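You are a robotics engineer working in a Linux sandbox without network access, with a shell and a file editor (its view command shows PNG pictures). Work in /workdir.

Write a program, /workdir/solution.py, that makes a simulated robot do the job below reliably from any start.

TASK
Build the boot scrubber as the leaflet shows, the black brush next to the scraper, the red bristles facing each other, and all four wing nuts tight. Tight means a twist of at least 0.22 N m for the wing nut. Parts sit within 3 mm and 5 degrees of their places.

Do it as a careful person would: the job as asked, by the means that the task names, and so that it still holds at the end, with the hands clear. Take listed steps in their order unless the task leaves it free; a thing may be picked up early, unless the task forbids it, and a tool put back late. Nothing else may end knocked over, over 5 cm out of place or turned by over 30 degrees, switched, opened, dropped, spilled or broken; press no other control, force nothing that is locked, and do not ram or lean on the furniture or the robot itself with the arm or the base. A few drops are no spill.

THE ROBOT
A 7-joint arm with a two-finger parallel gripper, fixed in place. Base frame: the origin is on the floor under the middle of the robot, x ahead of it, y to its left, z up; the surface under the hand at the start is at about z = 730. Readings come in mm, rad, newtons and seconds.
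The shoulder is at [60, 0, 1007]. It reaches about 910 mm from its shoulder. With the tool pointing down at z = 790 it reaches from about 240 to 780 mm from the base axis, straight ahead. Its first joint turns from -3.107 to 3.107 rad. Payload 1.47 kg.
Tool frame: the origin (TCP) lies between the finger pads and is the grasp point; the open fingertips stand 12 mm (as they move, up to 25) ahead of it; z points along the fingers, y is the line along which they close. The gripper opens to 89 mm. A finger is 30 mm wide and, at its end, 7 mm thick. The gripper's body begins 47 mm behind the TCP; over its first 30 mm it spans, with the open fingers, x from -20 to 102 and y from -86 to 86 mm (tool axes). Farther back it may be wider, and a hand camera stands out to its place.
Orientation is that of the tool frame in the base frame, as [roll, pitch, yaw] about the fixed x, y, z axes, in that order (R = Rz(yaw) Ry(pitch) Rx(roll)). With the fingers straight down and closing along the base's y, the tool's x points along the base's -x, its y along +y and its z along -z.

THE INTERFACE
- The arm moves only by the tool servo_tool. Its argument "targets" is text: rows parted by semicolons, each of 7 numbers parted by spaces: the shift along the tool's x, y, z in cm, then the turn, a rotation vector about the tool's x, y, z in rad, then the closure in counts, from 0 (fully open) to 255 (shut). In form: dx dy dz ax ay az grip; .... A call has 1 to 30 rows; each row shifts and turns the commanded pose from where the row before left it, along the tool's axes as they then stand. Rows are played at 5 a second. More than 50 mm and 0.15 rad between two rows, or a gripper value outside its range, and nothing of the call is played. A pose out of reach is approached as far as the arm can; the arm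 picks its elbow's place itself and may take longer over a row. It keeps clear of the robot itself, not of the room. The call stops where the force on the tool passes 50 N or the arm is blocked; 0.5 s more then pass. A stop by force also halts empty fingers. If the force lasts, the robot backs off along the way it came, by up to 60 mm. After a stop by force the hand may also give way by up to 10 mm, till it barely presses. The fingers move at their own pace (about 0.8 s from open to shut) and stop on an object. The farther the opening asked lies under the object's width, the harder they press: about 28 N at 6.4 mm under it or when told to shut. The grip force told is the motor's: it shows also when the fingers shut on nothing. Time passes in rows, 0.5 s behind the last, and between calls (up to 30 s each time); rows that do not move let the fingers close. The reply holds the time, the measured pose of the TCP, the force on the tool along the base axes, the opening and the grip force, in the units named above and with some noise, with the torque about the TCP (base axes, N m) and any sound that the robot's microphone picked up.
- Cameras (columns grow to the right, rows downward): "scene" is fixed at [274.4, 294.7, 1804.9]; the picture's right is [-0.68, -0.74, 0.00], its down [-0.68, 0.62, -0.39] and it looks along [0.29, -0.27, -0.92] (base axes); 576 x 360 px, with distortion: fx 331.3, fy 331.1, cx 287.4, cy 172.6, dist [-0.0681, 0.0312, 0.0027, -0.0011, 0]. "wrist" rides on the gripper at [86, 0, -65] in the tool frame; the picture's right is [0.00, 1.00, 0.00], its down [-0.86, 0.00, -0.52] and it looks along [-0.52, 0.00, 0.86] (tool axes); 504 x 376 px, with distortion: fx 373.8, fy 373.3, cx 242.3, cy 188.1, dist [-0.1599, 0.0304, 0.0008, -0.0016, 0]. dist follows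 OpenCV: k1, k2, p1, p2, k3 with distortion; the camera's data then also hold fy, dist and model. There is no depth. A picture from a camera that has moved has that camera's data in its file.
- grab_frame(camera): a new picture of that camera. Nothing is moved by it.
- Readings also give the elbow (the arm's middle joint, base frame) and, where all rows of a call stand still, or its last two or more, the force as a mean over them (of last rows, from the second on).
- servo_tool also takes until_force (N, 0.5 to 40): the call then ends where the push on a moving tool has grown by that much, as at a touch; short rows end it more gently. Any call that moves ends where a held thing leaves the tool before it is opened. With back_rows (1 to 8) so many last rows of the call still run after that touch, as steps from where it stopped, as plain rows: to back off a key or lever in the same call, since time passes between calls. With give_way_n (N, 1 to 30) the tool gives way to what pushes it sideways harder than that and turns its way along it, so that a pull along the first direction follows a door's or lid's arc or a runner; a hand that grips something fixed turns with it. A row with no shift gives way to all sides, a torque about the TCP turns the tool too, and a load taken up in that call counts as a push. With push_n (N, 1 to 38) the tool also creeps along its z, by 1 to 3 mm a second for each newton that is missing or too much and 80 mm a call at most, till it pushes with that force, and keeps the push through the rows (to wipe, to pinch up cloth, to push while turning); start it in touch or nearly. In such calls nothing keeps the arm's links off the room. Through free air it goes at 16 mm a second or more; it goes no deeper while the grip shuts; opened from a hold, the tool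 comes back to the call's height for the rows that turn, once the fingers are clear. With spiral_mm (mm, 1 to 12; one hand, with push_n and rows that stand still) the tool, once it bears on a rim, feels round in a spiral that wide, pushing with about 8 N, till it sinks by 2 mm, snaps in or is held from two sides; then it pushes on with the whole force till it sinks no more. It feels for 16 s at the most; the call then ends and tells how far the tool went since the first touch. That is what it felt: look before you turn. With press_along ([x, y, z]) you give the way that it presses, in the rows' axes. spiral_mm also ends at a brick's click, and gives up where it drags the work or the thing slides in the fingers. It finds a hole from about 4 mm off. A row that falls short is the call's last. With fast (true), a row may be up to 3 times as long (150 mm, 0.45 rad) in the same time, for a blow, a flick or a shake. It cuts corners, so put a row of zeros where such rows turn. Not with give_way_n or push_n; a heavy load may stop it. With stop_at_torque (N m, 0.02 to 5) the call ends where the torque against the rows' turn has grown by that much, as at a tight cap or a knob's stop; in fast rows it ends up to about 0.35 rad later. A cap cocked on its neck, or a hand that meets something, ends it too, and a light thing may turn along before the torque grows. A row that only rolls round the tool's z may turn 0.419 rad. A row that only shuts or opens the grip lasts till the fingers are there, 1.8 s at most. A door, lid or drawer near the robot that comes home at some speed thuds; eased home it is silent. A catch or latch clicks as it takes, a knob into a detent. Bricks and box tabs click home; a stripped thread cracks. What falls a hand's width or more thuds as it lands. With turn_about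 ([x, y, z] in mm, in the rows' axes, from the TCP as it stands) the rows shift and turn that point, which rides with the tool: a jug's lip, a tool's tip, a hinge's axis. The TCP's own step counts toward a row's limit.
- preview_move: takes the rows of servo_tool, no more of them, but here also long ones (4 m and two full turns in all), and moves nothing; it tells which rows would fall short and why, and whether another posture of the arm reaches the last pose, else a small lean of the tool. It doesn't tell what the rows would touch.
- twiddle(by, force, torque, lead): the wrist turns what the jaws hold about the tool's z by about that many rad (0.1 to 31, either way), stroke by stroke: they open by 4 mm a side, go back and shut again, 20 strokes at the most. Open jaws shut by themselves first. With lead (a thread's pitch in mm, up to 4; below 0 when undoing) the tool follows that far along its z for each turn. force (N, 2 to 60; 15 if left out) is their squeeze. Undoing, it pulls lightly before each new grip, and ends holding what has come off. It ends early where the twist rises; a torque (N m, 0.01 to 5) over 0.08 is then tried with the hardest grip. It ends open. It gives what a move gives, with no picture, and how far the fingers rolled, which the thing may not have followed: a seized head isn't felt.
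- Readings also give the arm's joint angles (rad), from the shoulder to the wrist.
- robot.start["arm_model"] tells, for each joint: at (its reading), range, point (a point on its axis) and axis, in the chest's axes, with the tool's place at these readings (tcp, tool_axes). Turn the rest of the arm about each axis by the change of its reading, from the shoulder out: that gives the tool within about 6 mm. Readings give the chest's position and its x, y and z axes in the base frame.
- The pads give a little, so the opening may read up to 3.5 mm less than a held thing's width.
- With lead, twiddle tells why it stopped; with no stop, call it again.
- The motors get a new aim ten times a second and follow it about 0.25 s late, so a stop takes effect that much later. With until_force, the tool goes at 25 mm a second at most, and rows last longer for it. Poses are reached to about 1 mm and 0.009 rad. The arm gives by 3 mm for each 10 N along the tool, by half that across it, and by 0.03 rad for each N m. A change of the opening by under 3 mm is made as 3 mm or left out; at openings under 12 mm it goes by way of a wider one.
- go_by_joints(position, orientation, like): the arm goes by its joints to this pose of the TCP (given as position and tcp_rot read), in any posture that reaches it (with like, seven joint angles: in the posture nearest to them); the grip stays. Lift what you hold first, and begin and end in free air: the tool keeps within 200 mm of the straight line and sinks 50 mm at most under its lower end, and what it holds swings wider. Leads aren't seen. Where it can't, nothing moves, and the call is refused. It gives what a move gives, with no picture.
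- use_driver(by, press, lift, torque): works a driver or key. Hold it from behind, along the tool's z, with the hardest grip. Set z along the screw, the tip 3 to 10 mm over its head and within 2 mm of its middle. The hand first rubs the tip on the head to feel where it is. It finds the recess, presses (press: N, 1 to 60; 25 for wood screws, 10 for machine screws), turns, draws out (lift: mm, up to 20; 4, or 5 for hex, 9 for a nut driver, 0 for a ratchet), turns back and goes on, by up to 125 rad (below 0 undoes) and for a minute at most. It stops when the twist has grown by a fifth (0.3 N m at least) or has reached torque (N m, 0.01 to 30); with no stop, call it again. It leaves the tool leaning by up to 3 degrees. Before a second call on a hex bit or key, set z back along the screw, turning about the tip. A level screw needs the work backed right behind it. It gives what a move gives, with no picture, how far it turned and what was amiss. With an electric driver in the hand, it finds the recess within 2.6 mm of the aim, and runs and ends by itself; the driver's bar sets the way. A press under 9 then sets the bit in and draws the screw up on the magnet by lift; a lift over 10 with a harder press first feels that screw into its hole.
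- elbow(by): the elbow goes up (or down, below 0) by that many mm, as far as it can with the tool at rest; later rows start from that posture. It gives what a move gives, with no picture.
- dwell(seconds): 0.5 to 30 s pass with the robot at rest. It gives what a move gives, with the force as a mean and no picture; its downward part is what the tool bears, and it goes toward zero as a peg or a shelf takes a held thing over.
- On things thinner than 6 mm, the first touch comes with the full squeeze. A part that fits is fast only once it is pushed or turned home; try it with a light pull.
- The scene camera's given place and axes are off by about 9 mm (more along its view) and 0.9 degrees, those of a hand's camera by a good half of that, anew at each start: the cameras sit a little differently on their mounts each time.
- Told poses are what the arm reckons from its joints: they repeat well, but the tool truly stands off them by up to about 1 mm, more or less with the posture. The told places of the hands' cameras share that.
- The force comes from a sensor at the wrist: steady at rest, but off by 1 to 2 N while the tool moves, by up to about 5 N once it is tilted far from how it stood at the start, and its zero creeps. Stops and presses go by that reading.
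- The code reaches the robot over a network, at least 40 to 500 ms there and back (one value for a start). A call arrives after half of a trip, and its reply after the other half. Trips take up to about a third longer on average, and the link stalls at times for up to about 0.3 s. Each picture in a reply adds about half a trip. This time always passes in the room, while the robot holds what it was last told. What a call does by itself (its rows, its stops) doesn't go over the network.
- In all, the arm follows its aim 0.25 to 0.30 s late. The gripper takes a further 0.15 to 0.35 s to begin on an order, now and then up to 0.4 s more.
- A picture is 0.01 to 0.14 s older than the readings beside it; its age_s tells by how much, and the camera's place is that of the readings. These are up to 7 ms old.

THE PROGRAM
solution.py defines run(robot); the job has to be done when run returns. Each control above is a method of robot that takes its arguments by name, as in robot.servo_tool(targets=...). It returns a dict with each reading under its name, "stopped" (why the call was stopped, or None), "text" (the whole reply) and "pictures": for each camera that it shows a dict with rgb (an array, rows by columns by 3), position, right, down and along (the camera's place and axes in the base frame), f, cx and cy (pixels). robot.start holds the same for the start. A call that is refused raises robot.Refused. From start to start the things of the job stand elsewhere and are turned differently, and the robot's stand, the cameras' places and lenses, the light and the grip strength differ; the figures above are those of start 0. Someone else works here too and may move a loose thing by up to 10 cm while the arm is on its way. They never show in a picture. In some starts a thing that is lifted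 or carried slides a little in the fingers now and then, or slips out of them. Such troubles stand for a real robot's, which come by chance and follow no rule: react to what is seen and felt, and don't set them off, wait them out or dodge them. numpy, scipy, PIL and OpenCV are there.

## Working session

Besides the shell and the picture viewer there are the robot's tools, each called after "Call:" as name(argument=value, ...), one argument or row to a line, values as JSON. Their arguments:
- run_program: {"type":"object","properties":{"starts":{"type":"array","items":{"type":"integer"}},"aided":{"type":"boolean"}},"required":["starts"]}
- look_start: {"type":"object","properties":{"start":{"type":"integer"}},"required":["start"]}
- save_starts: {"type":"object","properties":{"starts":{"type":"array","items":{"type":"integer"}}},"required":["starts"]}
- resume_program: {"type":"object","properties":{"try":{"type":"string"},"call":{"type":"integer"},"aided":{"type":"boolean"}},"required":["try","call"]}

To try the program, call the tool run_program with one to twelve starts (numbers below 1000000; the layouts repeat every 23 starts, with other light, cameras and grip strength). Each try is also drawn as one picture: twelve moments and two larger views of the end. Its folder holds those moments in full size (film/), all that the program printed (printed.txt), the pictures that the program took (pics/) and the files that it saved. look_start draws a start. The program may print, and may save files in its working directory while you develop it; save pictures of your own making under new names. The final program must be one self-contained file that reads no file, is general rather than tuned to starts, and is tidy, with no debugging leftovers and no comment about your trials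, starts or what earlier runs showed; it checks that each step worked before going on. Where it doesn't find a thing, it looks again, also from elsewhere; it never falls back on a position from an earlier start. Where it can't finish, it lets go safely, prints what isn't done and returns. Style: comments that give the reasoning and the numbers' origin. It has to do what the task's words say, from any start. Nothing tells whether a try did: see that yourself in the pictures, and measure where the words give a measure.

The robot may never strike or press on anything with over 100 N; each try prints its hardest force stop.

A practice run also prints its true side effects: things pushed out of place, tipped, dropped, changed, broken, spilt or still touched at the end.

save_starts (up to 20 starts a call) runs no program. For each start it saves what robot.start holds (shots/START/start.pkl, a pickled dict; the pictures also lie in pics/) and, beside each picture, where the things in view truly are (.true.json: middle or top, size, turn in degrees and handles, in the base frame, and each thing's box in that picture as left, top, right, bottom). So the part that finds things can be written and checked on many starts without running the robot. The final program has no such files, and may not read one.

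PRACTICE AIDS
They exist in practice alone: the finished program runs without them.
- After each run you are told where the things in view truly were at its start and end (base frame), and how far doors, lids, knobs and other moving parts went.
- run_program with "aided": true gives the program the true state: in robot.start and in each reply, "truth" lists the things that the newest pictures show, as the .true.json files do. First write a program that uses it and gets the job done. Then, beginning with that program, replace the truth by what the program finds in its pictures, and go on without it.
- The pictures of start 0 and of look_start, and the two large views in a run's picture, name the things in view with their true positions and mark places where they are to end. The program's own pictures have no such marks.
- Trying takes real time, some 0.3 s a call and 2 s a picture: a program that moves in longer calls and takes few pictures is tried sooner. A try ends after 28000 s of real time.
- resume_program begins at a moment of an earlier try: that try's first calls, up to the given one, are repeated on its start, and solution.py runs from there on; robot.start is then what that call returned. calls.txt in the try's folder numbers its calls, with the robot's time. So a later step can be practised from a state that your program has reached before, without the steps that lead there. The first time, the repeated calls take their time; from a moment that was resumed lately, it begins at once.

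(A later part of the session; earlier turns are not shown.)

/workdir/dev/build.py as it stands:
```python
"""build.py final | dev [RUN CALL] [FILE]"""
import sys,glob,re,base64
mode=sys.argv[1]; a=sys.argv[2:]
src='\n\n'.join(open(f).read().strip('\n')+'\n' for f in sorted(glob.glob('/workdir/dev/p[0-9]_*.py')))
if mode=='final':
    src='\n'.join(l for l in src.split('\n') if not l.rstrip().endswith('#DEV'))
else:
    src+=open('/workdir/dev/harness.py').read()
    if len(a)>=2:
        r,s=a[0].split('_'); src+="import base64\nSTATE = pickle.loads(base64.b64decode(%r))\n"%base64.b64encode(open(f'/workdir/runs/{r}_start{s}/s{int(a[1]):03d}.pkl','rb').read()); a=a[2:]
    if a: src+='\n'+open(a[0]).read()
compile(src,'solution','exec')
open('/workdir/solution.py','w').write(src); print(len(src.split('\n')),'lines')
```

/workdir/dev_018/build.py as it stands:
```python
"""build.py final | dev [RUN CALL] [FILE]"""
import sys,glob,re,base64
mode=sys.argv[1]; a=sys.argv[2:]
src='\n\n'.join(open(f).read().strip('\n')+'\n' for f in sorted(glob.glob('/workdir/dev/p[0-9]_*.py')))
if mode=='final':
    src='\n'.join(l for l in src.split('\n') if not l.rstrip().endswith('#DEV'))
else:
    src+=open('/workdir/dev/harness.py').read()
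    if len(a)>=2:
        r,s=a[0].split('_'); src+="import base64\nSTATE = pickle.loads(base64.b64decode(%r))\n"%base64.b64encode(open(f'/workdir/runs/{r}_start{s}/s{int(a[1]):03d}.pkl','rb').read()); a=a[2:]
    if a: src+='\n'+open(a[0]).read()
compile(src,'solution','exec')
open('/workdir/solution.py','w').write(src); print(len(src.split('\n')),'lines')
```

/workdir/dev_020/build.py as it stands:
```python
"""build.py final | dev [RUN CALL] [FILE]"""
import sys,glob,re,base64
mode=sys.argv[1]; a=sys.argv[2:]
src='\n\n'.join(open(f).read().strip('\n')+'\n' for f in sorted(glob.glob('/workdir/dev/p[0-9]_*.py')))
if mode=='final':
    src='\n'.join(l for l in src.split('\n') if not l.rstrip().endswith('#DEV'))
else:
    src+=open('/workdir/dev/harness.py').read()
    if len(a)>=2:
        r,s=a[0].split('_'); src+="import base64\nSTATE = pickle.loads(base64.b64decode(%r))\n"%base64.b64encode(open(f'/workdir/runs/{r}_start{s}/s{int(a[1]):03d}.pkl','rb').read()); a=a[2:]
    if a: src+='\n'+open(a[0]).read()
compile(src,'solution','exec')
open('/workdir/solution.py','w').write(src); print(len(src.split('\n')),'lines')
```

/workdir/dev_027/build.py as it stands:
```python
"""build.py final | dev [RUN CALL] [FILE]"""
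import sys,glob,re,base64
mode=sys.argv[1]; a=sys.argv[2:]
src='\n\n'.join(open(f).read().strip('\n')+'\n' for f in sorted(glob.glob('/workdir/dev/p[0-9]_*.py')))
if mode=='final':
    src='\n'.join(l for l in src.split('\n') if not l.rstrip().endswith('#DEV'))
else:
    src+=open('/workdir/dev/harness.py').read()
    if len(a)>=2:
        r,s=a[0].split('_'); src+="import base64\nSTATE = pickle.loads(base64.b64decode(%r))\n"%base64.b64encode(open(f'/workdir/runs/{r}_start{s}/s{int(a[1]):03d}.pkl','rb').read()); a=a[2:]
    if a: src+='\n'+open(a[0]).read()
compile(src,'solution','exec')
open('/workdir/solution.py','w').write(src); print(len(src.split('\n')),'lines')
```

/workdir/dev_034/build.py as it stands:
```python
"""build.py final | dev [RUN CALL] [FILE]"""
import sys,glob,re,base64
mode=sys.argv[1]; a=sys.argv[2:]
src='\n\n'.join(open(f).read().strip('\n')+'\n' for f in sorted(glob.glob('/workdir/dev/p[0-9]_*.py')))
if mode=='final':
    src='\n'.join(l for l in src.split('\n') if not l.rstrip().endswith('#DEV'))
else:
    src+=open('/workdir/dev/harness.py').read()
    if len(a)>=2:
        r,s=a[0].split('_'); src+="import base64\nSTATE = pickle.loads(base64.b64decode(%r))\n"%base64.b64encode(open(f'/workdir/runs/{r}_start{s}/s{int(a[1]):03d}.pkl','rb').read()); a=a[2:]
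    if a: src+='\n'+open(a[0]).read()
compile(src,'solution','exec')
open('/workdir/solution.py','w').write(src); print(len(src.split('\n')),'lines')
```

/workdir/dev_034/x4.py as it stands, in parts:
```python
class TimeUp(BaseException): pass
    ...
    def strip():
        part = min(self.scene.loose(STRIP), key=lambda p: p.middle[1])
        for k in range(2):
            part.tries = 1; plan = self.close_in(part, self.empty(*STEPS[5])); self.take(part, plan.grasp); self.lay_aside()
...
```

```bash
cd /workdir; sed -n 1,330p dev/p7_*.py
```

```text
# ----------------------------------------------------------------------------------------
# The job
# ----------------------------------------------------------------------------------------
PITCH = 1.25    # M8
TIGHT = 0.36    # N m: well over the 0.22 asked for, whatever the sensor's noise of about 0.02
# A nut is turned like a key: the fingers stand 13 mm apart round its wings, clear of the 8 mm stud, so the
# wings have 0.35 rad of play each way. Opened to 47 mm the fingers pass round the wings' 39.
KEY_SLOT, KEY_PLAY, KEY_FREE = 13.0, 0.35, 47.0
# The fingertips' height over a nut's foot: for turning it, and for pinching its wings above the stud's end.
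KEY_HEIGHT, PINCH_HEIGHT = 12.5, STUD_TOP - NUT_SEAT + 1.6
# The leaflet's steps: the kind of part, and its seats in the base's frame.
STEPS = [
    (BROWN, [shift(x) @ turn(Z, 90) for x in POCKETS_X[:0:-1]]),
    (BLACK, [shift(POCKETS_X[0]) @ turn(Z, 90)]),
    (SCRAPER, [shift(SLOT_X) @ turn(Z, 90)]),
    (TUBE, [shift(x, y) for x, y in STUDS]),
    (SIDE, [shift(12, y, BRUSH_SEAT) @ turn(Z, 180 if y > 0 else 0) for y in STUDS_Y]),
    (STRIP, [shift(12, y, STRIP_SEAT) for y in STUDS_Y]),
    (NUT, [shift(x, y, THREAD_START) for x, y in STUDS]),
]
# The height of each long part in its middle, where it is pressed home.
TOPS = {BROWN: BRISTLE_TOP, BLACK: BRISTLE_TOP, SCRAPER: 44.0, SIDE: 34.0, STRIP: 3.0}
# A hole takes its stud from about 1 mm off, and the arm is true to about as much; so these aims are tried in turn.
AIMS = [(0, 0), (-1.2, 0), (1.2, 0), (0, -1.2), (0, 1.2), (-1.2, -1.2), (1.2, 1.2), (-1.2, 1.2), (1.2, -1.2), (-2.4, 0), (2.4, 0)]
HAND_CORNERS = np.vstack([solid.corners for solid in GRIPPER_BODY] + [box((-15, 15), (-52, 52), (0, 24)).corners])


class Hand:
    """Moving about over the kit, and looking at it."""

    def __init__(self, robot):
        self.arm = Arm(robot)
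        self.kinematics = self.arm.kinematics
        # Over the tallest thing, a nut on its stud (101 mm), with 12 mm to spare.
        self.safe_height = ROUGH_PLATE_HEIGHT + 113
        self.bench_middle = 0.0
        # What is in the fingers, its pose in the tool frame, its width there, and the pose it was taken from.
        self.part = self.held = self.width = self.origin = None

    def lowest(self, tool):
        points = HAND_CORNERS if self.part is None else np.vstack([HAND_CORNERS, carry(self.held, self.part.kind.corners)])
        return carry(tool, points)[:, 2].min()

    def raised(self, tool, height):
        """The pose from which all of the hand and its load is above `height`, drawn in as far as the reach needs."""
        return self.kinematics.drawn_in(shift(z=max(0, height - self.lowest(tool))) @ tool)

    def rise(self, height=None):
        goal = self.raised(self.arm.target, height or self.safe_height)
        if goal[2, 3] > self.arm.target[2, 3] + 1:
            self.arm.move(goal)

    def is_clear(self, joints):
        """Whether hand and wrist are above everything on the bench, and not beyond its free stretch."""
        tool, points, _ = self.kinematics.forward(joints)
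        aside = abs(np.r_[carry(tool, HAND_CORNERS)[:, 1], points[5:, 1]] - self.bench_middle).max()
        return min(self.lowest(tool), points[5:, 2].min() - WRIST_RADIUS) > self.safe_height - 6 and aside < HALF_BENCH + 15

    def get_ready(self):
        """From any posture, bring the elbow up and the hand well over everything."""
        ready = shift(480, 0, self.safe_height + 140) @ pointing(0)
        self.rise(self.safe_height + 80)
        self.arm.swing_to(ready, self.kinematics.solve(ready))

    def cross_to(self, goal):
        """Up, and over everything to above the goal."""
        posture = self.kinematics.solve(goal)
        if posture is None:
            raise Trouble("the place is out of reach")
        if not self.swing_over(goal, posture):
            self.get_ready()
            if not self.swing_over(goal, posture):
                raise Trouble("no clear way was found")

    def swing_over(self, goal, posture):
        """Take the lowest way that is clear all along; False if there is none."""
        arm, solve = self.arm, self.kinematics.solve
        for extra in (0, 20, 45, 80, 130):
            start, end = (self.raised(T, self.safe_height + extra) for T in (arm.target, goal))
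            first, last = solve(start, arm.joints), solve(end, posture)
            first = arm.joints if first is None else first
            if last is None or not all(map(self.is_clear, np.linspace(first, last, 16))):
                continue
            self.rise(self.safe_height + extra)
            if abs(last - first).max() < 0.3 and not arm.adrift:
                arm.move(end)
                return True
            # A long swing that is refused may still be made in parts.
            if arm.swing_to(end, last) or all(arm.swing_to(self.kinematics.forward(joints)[0], joints)
                                              for joints in np.linspace(first, last, 4)[1:]):
                return True
            arm.adrift = False
        return False

    def picture(self):
        view = self.arm.picture()
        if self.part is not None:
            view.load = [(solid, view.tool @ self.held) for solid in self.part.kind.solids]
        return view

    def bearing(self, point):
        return np.degrees(np.arctan2(point[1], point[0] - self.kinematics.shoulder[0]))

    def look_at(self, point, distance, turned=0, tilts=(25, 31, 15, 40, 5)):
        """A picture with the point in its middle; `turned` is the camera's bearing, from pointing away from the robot."""
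        for more, aside, tilt in itertools.product((0, 30, 60), (turned, turned / 2, 0, 35, -35), tilts):
            tool = pointing(self.bearing(point) + aside, tilt)
            tool = placed(tool, point - carry(tool @ self.arm.mount, (distance + more) * Z))
            joints = self.kinematics.solve(tool) if self.lowest(tool) > self.safe_height - 4 else None
            if joints is not None and self.is_clear(joints):
                self.cross_to(tool)
                return self.picture()
        return None

    def look_round(self, point, distance, bearings, opening=FULLY_OPEN, **options):
        self.arm.set_opening(opening if self.part is None else 0)
        views = [view for view in (self.look_at(point, distance, turned, **options) for turned in bearings) if view]
        if not views:
            raise Trouble("the camera cannot be brought there")
        return views


class Job(Hand):
    def __init__(self, robot):
        super().__init__(robot)
        LOG['arm'] = self.arm  #DEV
        self.scene, self.base_in_doubt = None, False
        self.intended, self.failed = [], []    # the tool's pose in the grasp that is under way, and in those that went wrong

    # -- Finding the base and the parts --

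    def find_base(self):
        arm = self.arm
        self.get_ready()
        for x, y in ((640, 0), (640, 220), (640, -220), (480, 0), (480, 250), (480, -250)):
            views = self.look_round(np.array([x, y, ROUGH_PLATE_HEIGHT]), 370, (0,), tilts=(31, 20, 40))
            arm.balance = colour_balance(views[0])
            views[0].set_balance(arm.balance)
            for base in plates_in(views[0])[:2]:
                # From several sides and with several openings, so that camera and base can be told apart.
                for turned, opening in ((100, 40), (-100, FULLY_OPEN), (-30, 15)):
                    views += self.look_round(base[:3, 3], 290, (turned,), opening, tilts=(10, 20, 31))
                fingers = [finger_bodies(view.tool, view.opening) for view in views]
                _, base = calibrate(views, base)
                # The studs stand off the plate's middle, and so tell which way round it is.
                turns = [placed(turn(Z, heading(base) + yaw), base[:3, 3]) for yaw in (0, 90, 180, 270)]
                arm.mount, base = calibrate(views, max(turns, key=lambda T: contrast([STUD_ENDS], T, views, fingers)[0]))
                value, _ = contrast([PLATE_OUTLINE], base, views, fingers)
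                log('base', base[:3, 3], heading(base), value, 'mount', six(step_between(STATED_MOUNT, arm.mount)))  #DEV
                if value > 0.65:
                    self.scene, self.safe_height, self.bench_middle = Scene(base), base[2, 3] + 113, base[1, 3]
                    pickle.dump((arm.mount, arm.balance, base), open('calibration.pkl', 'wb'))  #DEV
                    return views
        raise Trouble("the base was not found")

    def check_base(self):
        """After a bump, see where the base is. True if it has moved."""
        before = self.scene.base
        if self.base_in_doubt:
            self.scene.follow_base(self.look_round(self.scene.base[:3, 3], 330, (0, 80, -80)))
            log('   base checked', self.scene.base_rating[0], six(self.scene.base_rating[1]))  #DEV
            self.base_in_doubt = False
        return self.scene.base is not before

    def take_in(self, views, least=CONVINCING):
        self.scene.forget_what_has_gone(views)
        known = list(self.scene.parts)  #DEV
        self.scene.search(views, least)
        for p in self.scene.parts:  #DEV
            if p not in known: log('   found', desc(p), p.value, true_of(p, views[-1]))  #DEV
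        note(views[-1], self.scene.parts)  #DEV

    def look_over(self, x, y, distance=340, turned=0):
        """A picture of a place given in the board's frame."""
        self.arm.set_opening(FULLY_OPEN)
        return self.look_at(carry(self.scene.board, (x, y, BOARD_TOP)), distance, turned, tilts=(31, 40, 20, 10, 0))

    def survey(self, earlier):
        views = [self.look_over(x, y) for x, y in ((50, 280), (-170, 280), (-170, -280), (50, -280))]
        self.take_in(earlier + [view for view in views if view])

    def search_for(self, kind):
        """Look round where it was last seen, then all over the table, and again from other sides."""
        grid = [(x, y) for y in (-280, 0, 280, 430, -430) for x in (50, -150, -300)]
        last = self.scene.last_seen.get(kind)
        if last is not None:
            last = carry(inverse(self.scene.board), last)[:2]
            grid = [last] + sorted(grid, key=lambda spot: np.linalg.norm(spot - last))
        earlier = []
        for turned, least in ((0, CONVINCING), (70, 0.6), (-70, STILL_THERE)):
            for x, y in grid:
                view = self.look_over(x, y, 300, turned)
                if view:
                    earlier = earlier[-1:] + [view]
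                    self.take_in(earlier, least)
                if self.scene.loose(kind):
                    return
        raise GiveUp(f"no loose {kind.name} was found")

    # -- Taking a part --

    def close_in(self, part, seats):
        """Bring the open fingers over a part, look at it from there, and return the plan that still holds."""
        arm, scene, views = self.arm, self.scene, []
        if part.kind.small or part.tries > 1:
            views = self.look_round(part.middle, 245, ((0,), (60, -60), (-100, 0), (100, 0))[(part.tries - 1) % 4])
        elif part.kind in (BROWN, BLACK):    # from straight above only one ragged end shows, so first look broadside
            views = self.look_round(part.middle, 245, ((heading(part.T) - self.bearing(part.middle)) % 180 - 90,))
        for _ in range(5):
            if views:
                if not scene.confirm(part, views[-2:]):
                    log('   not confirmed', views[-1].n, desc(part), part.value, true_of(part, views[-1])); note(views[-1], [part])  #DEV
                    scene.forget(part)
                    self.take_in(views[-1:])
                    raise Trouble("it is not where it was")
                log('   seen', views[-1].n, desc(part), part.value, true_of(part, views[-1]))  #DEV
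                self.take_in(views[-1:])
            plan = Planner(scene, self.kinematics, part, arm.target, self.failed).plan(seats)
            if plan is None:
                raise Trouble("the hand cannot get at it")
            if isinstance(plan, Shove):
                if len(views) > 1:
                    return plan
                views += self.look_round(part.middle, 245, (60,))
                continue
            grasp = plan.grasp
            self.intended = [grasp.tool]
            above = self.raised(grasp.tool, carry(part.T, part.kind.corners)[:, 2].max() + 15)
            arm.set_opening(grasp.opening)
            off = step_between(arm.target, above)
            if views and np.linalg.norm(off[:3]) < 15 and np.linalg.norm(off[3:]) < 0.4:
                if np.linalg.norm(off * (1, 1, 0, 30, 30, 30)) > 3:
                    arm.move(above)
                log('   plan', 'final' if plan.final else 'stage', attitude(grasp.tool), 'w', grasp.width, grasp.opening, 'cost', grasp.cost, 'grounded' * grasp.grounded, 'rough' * grasp.rough, '->', plan.goal[:3, 3], attitude(plan.goal @ inverse(part.T) @ grasp.tool))  #DEV
                return plan
            self.cross_to(above)
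            arm.move(above)
            views.append(self.picture())
        raise Trouble("its pose would not settle")

    def descend(self, tool, opening):
        arm = self.arm
        if abs(arm.opening - opening) > 3:
            arm.grip(opening)
        if arm.feel(tool, 6, 5) and arm.tool[2, 3] > tool[2, 3] + 3:
            raise Trouble("the fingers met something")

    def push(self, part, shove):
        arm = self.arm
        log('   shove', attitude(shove.tool), shove.tool[:3, 3], shove.way)  #DEV
        arm.set_opening(0)
        self.cross_to(shove.tool)
        arm.move(self.raised(shove.tool, carry(part.T, part.kind.corners)[:, 2].max() + 15))
        self.descend(shove.tool, 0)
        arm.feel(pose(shove.way) @ shove.tool, 7, 2.5)
        log('     pushed', (arm.tool - shove.tool)[:3, 3], arm.force, arm.stopped)  #DEV
        part.T = shove.result
        arm.move(pose(-8 * unit(shove.way)) @ arm.target)
        self.rise()

    def close_on(self, width, tolerance):
        self.arm.grip(0)
        if self.arm.opening < 1.5 or abs(self.arm.opening - width) > tolerance:
            raise Trouble(f"the fingers closed to {self.arm.opening:.1f} mm")

    def take(self, part, grasp):
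        arm = self.arm
        self.descend(shift(z=5 if grasp.grounded else 0) @ grasp.tool, grasp.opening)
        if grasp.grounded:
            arm.feel(shift(z=-5) @ grasp.tool, 3)
        self.close_on(grasp.width, 20 if grasp.rough else 2 if grasp.width < 5 else 3.5)
        log('   grip', arm.opening, 'off', six(step_between(grasp.tool, arm.tool))[:3], 'f', arm.force)  #DEV
        # Closing centres the part between the pads; in the other two directions it stays where it was.
        held = inverse(grasp.tool) @ part.T
        held[:3, 3] -= step_between(grasp.tool, arm.tool)[:3] * (1, 0, 1)
        if part.kind in (BROWN, BLACK):    # pads that lean on a brush roll it about half way square to themselves
            middle = pose(carry(held, part.kind.middle))
            held = middle @ pose(rotation=rotation_of(swing(held[:3, 1], Y * np.sign(held[1, 1])) / 2)) @ inverse(middle) @ held
        self.part, self.held, self.width, self.origin = part, held, arm.opening, part.T

    def has_turned(self):
        """Whether the held part has gone into the fingers another way, so that they have closed further."""
        return self.arm.opening < self.width - min(4, self.width / 2)

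    def measure_in_hand(self, view):
        """Follow a slide of the held part; False if the picture leaves its pose in doubt."""
        if self.arm.opening < 1.5:
            raise Trouble("it has slipped out")
        held = None if self.has_turned() else pose_in_hand(self.part.kind, self.held, view)
        log_hand(self, view, held)  #DEV
        if held is not None:
            self.held = held
        return held is not None

    def let_go(self):
        self.part.T = self.arm.tool @ self.held
        self.arm.grip(self.arm.opening + RELEASE)
        self.part = None

    # -- Putting it down, or building it in --

    def put_down(self, goal):
        arm, part = self.arm, self.part
        self.cross_to(goal @ inverse(self.held))
        leeway = 22 if self.measure_in_hand(self.picture()) else 22 + part.kind.radius / 2    # it may hang lower than it did
        tool = goal @ inverse(self.held)
        arm.move(self.raised(shift(z=leeway) @ tool, 0))
        if not arm.feel(shift(z=4) @ tool, 4, 4):
            arm.feel(shift(z=-8) @ tool, 3)
        log('   put down dz', arm.tool[2, 3] - tool[2, 3], arm.stopped is not None)  #DEV
        self.let_go()
        if part.kind in FALLEN_BRUSHES:    # it leans on the lower finger, and topples as that is drawn out
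            arm.move(arm.target @ shift(z=-40), 8)
            self.scene.forget(part)
        self.rise()
        if part.kind.small and lean_of(part) < 45:
            part.T = (self.scene.resting_poses(part.kind, stood_up(part)) + [part.T])[0]

    def scoop_up(self, part):
        """Take the scraper by its faces from where it overhangs the brushes."""
        arm = self.arm
        self.scene.confirm(part, self.look_round(part.middle, 245, (0,)))
        log('   lies', desc(part), part.value)  #DEV
        way = part.kind is FLAT_SCRAPER and Planner(self.scene, self.kinematics, part, arm.target).scoop(part.T)
        if not way:
            raise Trouble("the hand cannot get under it")
        (behind, under, last), leaning = way
        arm.set_opening(SCOOP_OPENING)
        self.cross_to(behind)
        arm.move(self.raised(behind, part.T[2, 3] + 15))
```

```bash
cd /workdir; sed -n 331,700p dev/p7_*.py
```

```text
        for tool in (behind, under):
            self.descend(tool, SCOOP_OPENING)
        arm.feel(last, 6, 3)
        self.close_on(4, 2)
        log('   scooped', arm.opening, 'f', arm.force)  #DEV
        part.kind, part.T = SCRAPER, leaning
        held = shift(z=6) @ inverse(last) @ leaning    # it slides down the finger by about so much as that lifts it
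        self.part, self.held, self.width, self.origin = part, held, arm.opening, leaning

    def enter(self, seated, way):
        """Lower the part from over its seat till it is guided. `seated` is the tool's pose at the end, `way` mm under that."""
        arm, kind = self.arm, self.part.kind
        mouth = shift(z=way) @ seated

        def is_in():    # told by the reading: far out, the arm gives by a millimetre a newton before a touch ends a move
            return arm.tool[2, 3] < mouth[2, 3] - 3.5

        if arm.feel(shift(z=3) @ mouth, 5, 5):
            log('   too high', arm.tool[2, 3] - mouth[2, 3], 'f', arm.force)  #DEV
            return False
        arm.feel(shift(z=-6.5) @ mouth, 3)
        if is_in():
            return True
        log('   touch at', arm.tool[2, 3] - mouth[2, 3], 'f', arm.force, 't', arm.torque * 100)  #DEV
        if kind in (SIDE, STRIP):    # pressed on one stud, these would pivot in the fingers
            return False
        # A graze on the edge gives way to a firmer push, or to a steady one; a true miss is felt out in a spiral.
        arm.feel(shift(z=-9) @ mouth, 7)
        log('   firmer', arm.tool[2, 3] - mouth[2, 3], 'f', arm.force, 'stopped' * bool(arm.stopped))  #DEV
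        for search in ({}, {"spiral_mm": 4}):
            if not is_in():
                self.base_in_doubt |= bool(search)
                arm.rows([STILL] * 6, push_n=8, press_along=(arm.tool[:3, :3].T @ -Z).round(4).tolist(), **search)
                log('   spiral to' if search else '   pushed to', (arm.tool - seated)[:3, 3], 'way', way, arm.stopped)  #DEV
        # Far off its aim, a small part has only slid down beside the stud.
        return is_in() and np.linalg.norm((arm.tool - seated)[:2, 3]) < (4.8 if kind.small else 8)

    def pass_shoulder(self, height):
        """Feel the part past the studs' shoulders, which it meets with the tool at this height."""
        arm = self.arm
        level = placed(arm.target, (*arm.target[:2, 3], height))
        # A firm push on one shoulder would pivot a side brush in the fingers and wedge it, so the touch is light.
        for aim in 0.6 * np.array(AIMS):    # it passes from about 0.6 mm off
            arm.feel(shift(*aim, 4) @ level, 6, 4)
            arm.feel(shift(*aim, -5) @ level, 3)
            log('   shoulder', aim, arm.tool[2, 3] - height, 'f', arm.force, 't', arm.torque * 100, 'stopped' * bool(arm.stopped))  #DEV
            if arm.tool[2, 3] < height - 3.5:
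                return

    def build_in(self, goal):
        """Lower the held part into a seat, and return its pose there."""
        arm, scene, kind, as_taken = self.arm, self.scene, self.part.kind, self.held
        seat, way = inverse(scene.base) @ goal, scene.base[2, 3] + ENTRY[kind] - carry(goal, kind.corners)[:, 2].min()
        aims = iter(AIMS)
        for count in range(len(AIMS) if kind in (SIDE, STRIP) else 5):
            if self.check_base():
                aims = iter(AIMS)
            goal, planner = scene.base @ seat, Planner(scene, self.kinematics, self.part, arm.target)
            self.cross_to(shift(z=way) @ goal @ inverse(self.held))
            view = self.picture()
            in_doubt = not self.measure_in_hand(view) and (count > 3 or self.has_turned())
            if in_doubt or not planner.can_build_in(self.held, self.width, goal, spare=0):
                break
            if count == 0 and scene.base_has_moved(view):
                log('   base has moved')  #DEV
                self.base_in_doubt = True
                continue
            seated = shift(*next(aims)) @ goal @ inverse(self.held)
            arm.move(shift(z=way + 15) @ seated)
            if self.enter(seated, way):
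                if kind in (TUBE, SIDE):
                    self.pass_shoulder(seated[2, 3] + way - STUD_TOP + SHOULDER)
                # A slide in the fingers is not always seen rightly, so the hand feels on as far as it would have without.
                depth = min(T[2, 3] + planner.drop(T, self.width) for T in (seated, goal @ inverse(as_taken)))
                if arm.tool[2, 3] > depth + 2:
                    arm.feel(shift(z=depth + 1 - arm.target[2, 3]) @ arm.target, 14, 4)
                log('   lowered', (arm.tool - seated)[:3, 3], 'drop', depth - seated[2, 3], 'f', arm.force, 'stopped' * bool(arm.stopped))  #DEV
                return goal
        self.base_in_doubt = True
        raise Trouble("it would not go in")

    def press_on(self, point, top, force):
        """Press with shut fingers from the height `top` down to a point; returns how far above it they were stopped."""
        arm = self.arm
        self.rise(top + 14)
        tool = arm.target
        tip = np.r_[carry(tool, fingertip(0) * Z)[:2], finger_points(tool, 0)[:, 2].min()]
        tool = self.raised(pose(point - tip) @ tool, 0)
        arm.rows([0] + arm.steps_to(shift(z=top - point[2] + 10) @ tool, 30))
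        if arm.opening > 3:
            raise Trouble("the fingers closed on something")
        arm.feel(shift(z=-12) @ tool, force, 2.5)
        return arm.tool[2, 3] - tool[2, 3]

    def is_seated(self, part, goal):
        """Whether a part that was let go sits in its place: a long one is pressed home and felt, a tube is looked at."""
        kind = part.kind
        if kind is TUBE:
            self.rise()
            for turned in (0, 70, -70):
                view = self.look_at(carry(goal, kind.middle), 230, turned) if turned else self.picture()
                blockers = view and self.scene.blockers(kind, goal, [view], part)
                T = view and fit(kind.features, goal, [view], blockers, FLAT / (8, 8, 1, 1, 1, 8), pose(goal[:3, 3]), (2, 0.6))
                log('   seated?', view and (view.n, contrast(kind.features, T, [view], blockers), (T - goal)[:3, 3]))  #DEV
                if view and contrast(kind.features, T, [view], blockers)[0] > 0.4 and np.linalg.norm((T - goal)[:3, 3]) < 3:
                    return True
            return False
        # A part on two studs may have wedged askew, high on them; a firm press on its higher end frees it.
        top = max(carry(T, kind.corners)[:, 2].max() for T in (part.T, goal))
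        for along in (0, 40, -40, 0) if kind in (SIDE, STRIP) else (0,):
            excess = self.press_on(carry(goal, (along, 0, TOPS[kind])), top, 18 if along else 10)
            log('   pressed', along, excess, 'f', self.arm.force)  #DEV
            if excess < -2:
                return False
            if along == 0 and excess < 3:    # the arm gives by 1 mm of these
                return True
        return False

    # -- Turning the nuts --

    def key_pose(self, tool, nut, height):
        """The pose nearest to `tool` with the fingertips so high on a nut, as upright over it as the reach allows."""
        tips = nut.T[:3, 3] + height * Z
        away = unit((tips - self.kinematics.shoulder) * (1, 1, 0))
        for lean in np.radians(np.arange(0, 12, 0.5)):
            rotation = rotation_of(swing(tool[:3, 2], unit(away * np.tan(lean) - Z))) @ tool[:3, :3]
            key = pose(tips, rotation) @ shift(z=-fingertip(KEY_SLOT))
            if self.kinematics.stretch(key) < STRETCH - 2:
                break
        return key

    def steps_to_key(self, nut, height):
        return self.arm.steps_to(self.key_pose(self.arm.target, nut, height), 5, eased=False)

    def tighten(self, nut, idle_force, idle_torque):
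        """Pinch the wings and turn on in small steps. True once the twist, measured at rest, is enough."""
        arm = self.arm

        def twist():
            return (idle_torque - arm.torque) @ arm.tool[:3, 2]

        # Fingers that pinch the stud instead would feel its friction as a twist, so they are set higher then.
        for higher in (0, 1, 2):
            arm.rows([KEY_SLOT] * bool(higher) + self.steps_to_key(nut, PINCH_HEIGHT + higher) + [0, STILL])
            log('     pinch', higher, arm.joints[6], twist(), 'w', arm.opening, arm.squeeze)  #DEV
            if arm.opening < 6 or twist() >= TIGHT:
                break
        else:
            return False
        while twist() < TIGHT and arm.opening > 1.5 and arm.joints[6] < 2.85:
            arm.rows(rolling(0.12 if twist() < 0.22 else 0.06) + [STILL] * 2)
            log('     twist', arm.joints[6], twist(), 'w', arm.opening, arm.squeeze, 'f', arm.force)  #DEV
            if np.linalg.norm((arm.force - idle_force)[:2]) > 9:    # it has only one wing, and would drag the base
                return False
        return twist() >= TIGHT and arm.opening > 1.5

    def turn_nut(self, nut, snug):
        """With the open fingers round a nut, turn it down in half turns till it is snug, and then tight."""
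        arm, idle = self.arm, (self.arm.force, self.arm.torque)
        seat = self.scene.base[2, 3] + NUT_SEAT
        # The thread is 5.6 turns long. Each stroke ends at 1.6 rad of the last joint, which leaves 1.2 to tighten with.
        for _ in range(17):
            if snug:
                if nut.T[2, 3] < seat + 4:    # the count of turns is rough
                    nut.T[2, 3] = seat
                nut.tight = self.tighten(nut, *idle)
                if nut.tight or arm.opening < 1.5:
                    break
            back = rolling(-np.pi - KEY_PLAY) if arm.joints[6] > 1.0 else []
            arm.rows([KEY_FREE if back else KEY_SLOT] + self.steps_to_key(nut, KEY_HEIGHT) + back + [KEY_SLOT])
            start = arm.joints[6]
            snug = not arm.rows(rolling(1.6 - start), stop_at_torque=0.1)
            log('     stroke', start, arm.joints[6], 'z', nut.T[2, 3] - seat, 'f', arm.force, 'tz', arm.torque[2] * 100, 'w', arm.opening, 'stopped' * snug)  #DEV
            nut.T[2, 3] = max(seat, nut.T[2, 3] - PITCH * max(0, arm.joints[6] - start - KEY_PLAY) / (2 * np.pi))
            if snug:
                arm.rows(rolling(-0.25))    # the fingers come square to the wings
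        log('   tight' if nut.tight else '   NOT TIGHT', 'z', nut.T[2, 3] - seat)  #DEV
        nut.T = placed(turn(Z, heading(arm.tool)), nut.T[:3, 3])
        nut.run_down = nut.tight
        arm.grip(KEY_FREE)
        if not nut.tight:
            self.base_in_doubt = True
            raise Trouble("the nut did not get tight")

    def revisit(self, nut):
        """Look at a nut on its stud, and go on turning it from where it is."""
        arm, scene = self.arm, self.scene
        self.check_base()
        views = []
        for turned in (0, 80, -80):
            views += self.look_round(nut.middle, 215, (turned,))
            if scene.follow_nut(nut, views):
                break
        else:
            scene.forget(nut)
            raise Trouble("the nut is not on its stud")
        log('   nut seen', views[-1].n, desc(nut), nut.value, 'z', nut.T[2, 3] - scene.base[2, 3] - NUT_SEAT, true_of(nut, views[-1]))  #DEV
        snug = nut.run_down or nut.T[2, 3] < scene.base[2, 3] + NUT_SEAT + 4
        if snug:
            nut.T[2, 3] = scene.base[2, 3] + NUT_SEAT
        keys = [self.key_pose(pointing(heading(nut.T) + half), nut, PINCH_HEIGHT if snug else KEY_HEIGHT) for half in (0, 180)]
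        key = min(keys, key=lambda T: abs((heading(T) - self.bearing(T[:3, 3]) + 150) % 360 - 180))
        arm.set_opening(KEY_FREE)
        self.cross_to(key)
        self.descend(key, KEY_FREE)
        self.turn_nut(nut, snug)

    # -- The steps in their order --

    def attempt(self, kind, seats):
        """One go at bringing a part nearer to being built in."""
        scene = self.scene
        if scene.slack_nuts():
            return self.revisit(scene.slack_nuts()[0])
        self.check_base()
        seats = self.empty(kind, seats)
        if not scene.loose(kind):
            self.search_for(kind)
        # What stands goes first, and what is near the robot before what lies behind it.
        part = min(scene.loose(kind), key=lambda p: (p.tries, lean_of(p) > 35, np.linalg.norm(p.middle[:2])))
        log('fetch', desc(part), 'call', LOG['call'])  #DEV
        part.tries += 1
        plan = self.close_in(part, seats)
        if isinstance(plan, Shove):
            return self.push(part, plan)
        self.take(part, plan.grasp)
        goal = plan.goal
        if not plan.final:
            self.put_down(goal)
            part.tries = 0
            if part.kind is not FLAT_SCRAPER:
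                return
            self.scoop_up(part)
            goal = next(Planner(scene, self.kinematics, part, self.arm.target).ways_in(self.held, self.width, seats), seats[0])
        goal = self.build_in(goal)
        self.let_go()
        if kind is not NUT and not self.is_seated(part, goal):
            self.base_in_doubt = True
            raise Trouble("it does not sit in its place")
        part.T, part.built_in = goal, True
        if kind is NUT:
            self.turn_nut(part, snug=False)

    def empty(self, kind, seats):
        filled = [part.middle for part in self.scene.parts if part.kind is kind and part.built_in]
        seats = [self.scene.base @ seat for seat in seats]
        return [seat for seat in seats if all(np.linalg.norm((carry(seat, kind.middle) - middle)[:2]) > 20 for middle in filled)]

    def lay_aside(self):
        """Put the held part down on a free spot, or else back. The scraper only stands where it came from."""
        part = self.part
        self.rise()
        part.T = self.arm.tool @ self.held
        planner = Planner(self.scene, self.kinematics, part, self.arm.target)
        spots = [] if part.kind is SCRAPER else planner.free_spots()
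        goals = (goal for leans in planner.leans(False) for goal in planner.ways_down(self.held, self.width, spots, leans))
        self.put_down(next(goals, self.origin))

    def recover(self):
        """Free the hand after a step has gone wrong."""
        arm = self.arm
        for _ in range(3):
            try:
                if self.part is not None:
                    arm.grip(0)
                    if arm.opening > 1.5:
                        return self.lay_aside()
                    self.part.T = arm.tool @ self.held
                    self.scene.forget(self.part)
                    self.part = None
                if arm.closure == 255:
                    arm.grip(arm.opening + RELEASE)
                return self.rise()
            except Trouble as trouble:
                log('TROUBLE in recover', trouble)  #DEV
                arm.rows(arm.steps_to(shift(z=15) @ arm.target, 10))
        if self.part is not None:
            arm.feel(shift(z=-200) @ arm.target, 4, 4)
            self.let_go()

    def persist(self, is_done, action, tries, failure):
        """Repeat an action, clearing up after each mishap, till its aim is reached."""
        for _ in range(tries):
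            if is_done():
                return
            if self.scene: checkpoint(self)  #DEV
            self.intended = []
            try:
                action()
            except (Trouble, ValueError) as trouble:    # a fit that has nothing to go by raises the latter
                log('TROUBLE', trouble, traceback.format_exc() * (not isinstance(trouble, Trouble)))  #DEV
                self.failed += self.intended
                self.recover()
        if not is_done():
            raise GiveUp(failure)

    def carry_out(self, kind, seats):
        self.persist(lambda: not self.empty(kind, seats) and not self.scene.slack_nuts(), lambda: self.attempt(kind, seats),
                     7 * len(seats) + 5, f"a {kind.name} could not be built in")

    def build(self):
        self.persist(lambda: self.scene, lambda: self.survey(self.find_base()), 3, "the base was not found")
        for kind, seats in STEPS:
            self.carry_out(kind, seats)
        # Each nut is tried once more: its neighbour may have drawn the strip down since.
        for part in self.scene.parts:
            part.tight = False
        self.carry_out(*STEPS[-1])


def run(robot):
    robot = Spy(robot)  #DEV
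    job = Job(robot)
    restore(job)  #DEV
    try:
        job.build()
        print("The boot scrubber is built, and its four wing nuts are tight.")
    except Exception as reason:    # whatever went wrong, what is held has to be put down
        log(traceback.format_exc())  #DEV
        built = [part.kind for part in job.scene.parts if part.built_in and (part.tight or part.kind is not NUT)] if job.scene else []
        left = [f"{kind.count - built.count(kind)} x {kind.name}" for kind, _ in STEPS if built.count(kind) < kind.count]
        print(f"Not finished: {reason}. Not built in: {', '.join(left) or 'nothing'}.")
    finally:  #DEV
        log('end', time.time() - LOG['t0'])  #DEV
    job.recover()
    job.arm.rows(job.arm.steps_to(job.raised(job.arm.target, job.safe_height + 60), 45))
```

```bash
cd /workdir/dev; python3 build.py final; cat > lint.py <<'EOF'
import ast,re,collections,builtins,symtable
src=open('/workdir/solution.py').read(); tree=ast.parse(src)
loads=collections.Counter(); attrs=collections.Counter(); stores=collections.Counter()
for n in ast.walk(tree):
    if isinstance(n,ast.Name) and isinstance(n.ctx,ast.Load): loads[n.id]+=1
    if isinstance(n,ast.Attribute): (attrs if isinstance(n.ctx,ast.Load) else stores)[n.attr]+=1
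top=set()
for n in tree.body:
    if isinstance(n,(ast.FunctionDef,ast.ClassDef)): top.add(n.name)
    elif isinstance(n,ast.Assign):
        for t in n.targets:
            for m in ast.walk(t):
                if isinstance(m,ast.Name): top.add(m.id)
    elif isinstance(n,(ast.Import,ast.ImportFrom)):
        for a in n.names: top.add((a.asname or a.name).split('.')[0])
print('unused top',[t for t in top if not loads[t]])
for c in tree.body:
    if isinstance(c,ast.ClassDef):
        for f in c.body:
            if isinstance(f,ast.FunctionDef) and not f.name.startswith('__') and not attrs[f.name]: print('unused method',c.name,f.name)
print('attrs stored, never read',[a for a in stores if not attrs[a]])
def walk(t):
    for s in t.get_symbols():
        if s.is_global() and s.is_referenced() and s.get_name() not in top and not hasattr(builtins,s.get_name()): print('undefined',s.get_name(),t.get_name())
    for c in t.get_children(): walk(c)
walk(symtable.symtable(src,'s','exec'))
for f in ast.walk(tree):
    if isinstance(f,ast.FunctionDef):
        L={n.id for n in ast.walk(f) if isinstance(n,ast.Name) and isinstance(n.ctx,ast.Load)}
        S={n.id for n in ast.walk(f) if isinstance(n,ast.Name) and isinstance(n.ctx,ast.Store)}|{a.arg for a in f.args.args}
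        u=S-L-{'_','self'}
        if u: print('unused local',f.name,u)
for i,l in enumerate(src.split('\n'),1):
    if len(l)>130: print(i,len(l),l.strip()[:70])
EOF
python3 lint.py
```

```text
2146 lines
unused top ['run']
attrs stored, never read ['value', 'squeeze']
undefined x top
undefined y top
undefined z top
undefined p top
undefined s top
undefined side top
undefined solid top
unused local ways_onto_brushes {'width'}
429 131 features = [Feature("black", [block], [strays]), Feature("black", [blo
453 133 (162, 25, 24), [shift(y=-27), HALF_TURN @ shift(y=-27)], [AS_IS], [fea
469 133 return Kind("wing nut", 4, solids, [Feature("yellow", solids), Feature
534 133 ELBOWS = [Solid([(x, s * y, z) for x in (-13, 13) for y, z in ((20, -5
621 134 response = (cv2.filter2D((score + np.minimum(score, 1) - 1) * seen, -1
808 132 fits = [fit(NUT.features, T, views, blockers, np.array([0.3, 0.3, 3, 0
819 138 if len(ways_up) > 1 and (kind.proper in self.last_seen or kind is not 
1126 131 FINGER_POINTS = [np.vstack([PADS[s].points[::2], BLADES[s].points[::2]
1479 131 if all(self.others.hand_room(T, 0) > 1 for T in path) and self.reachab
1520 138 goals = ((grasp, goal) for grasp in grasps for goal in self.ways_onto_
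2141 134 built = [part.kind for part in job.scene.parts if part.built_in and (p
```

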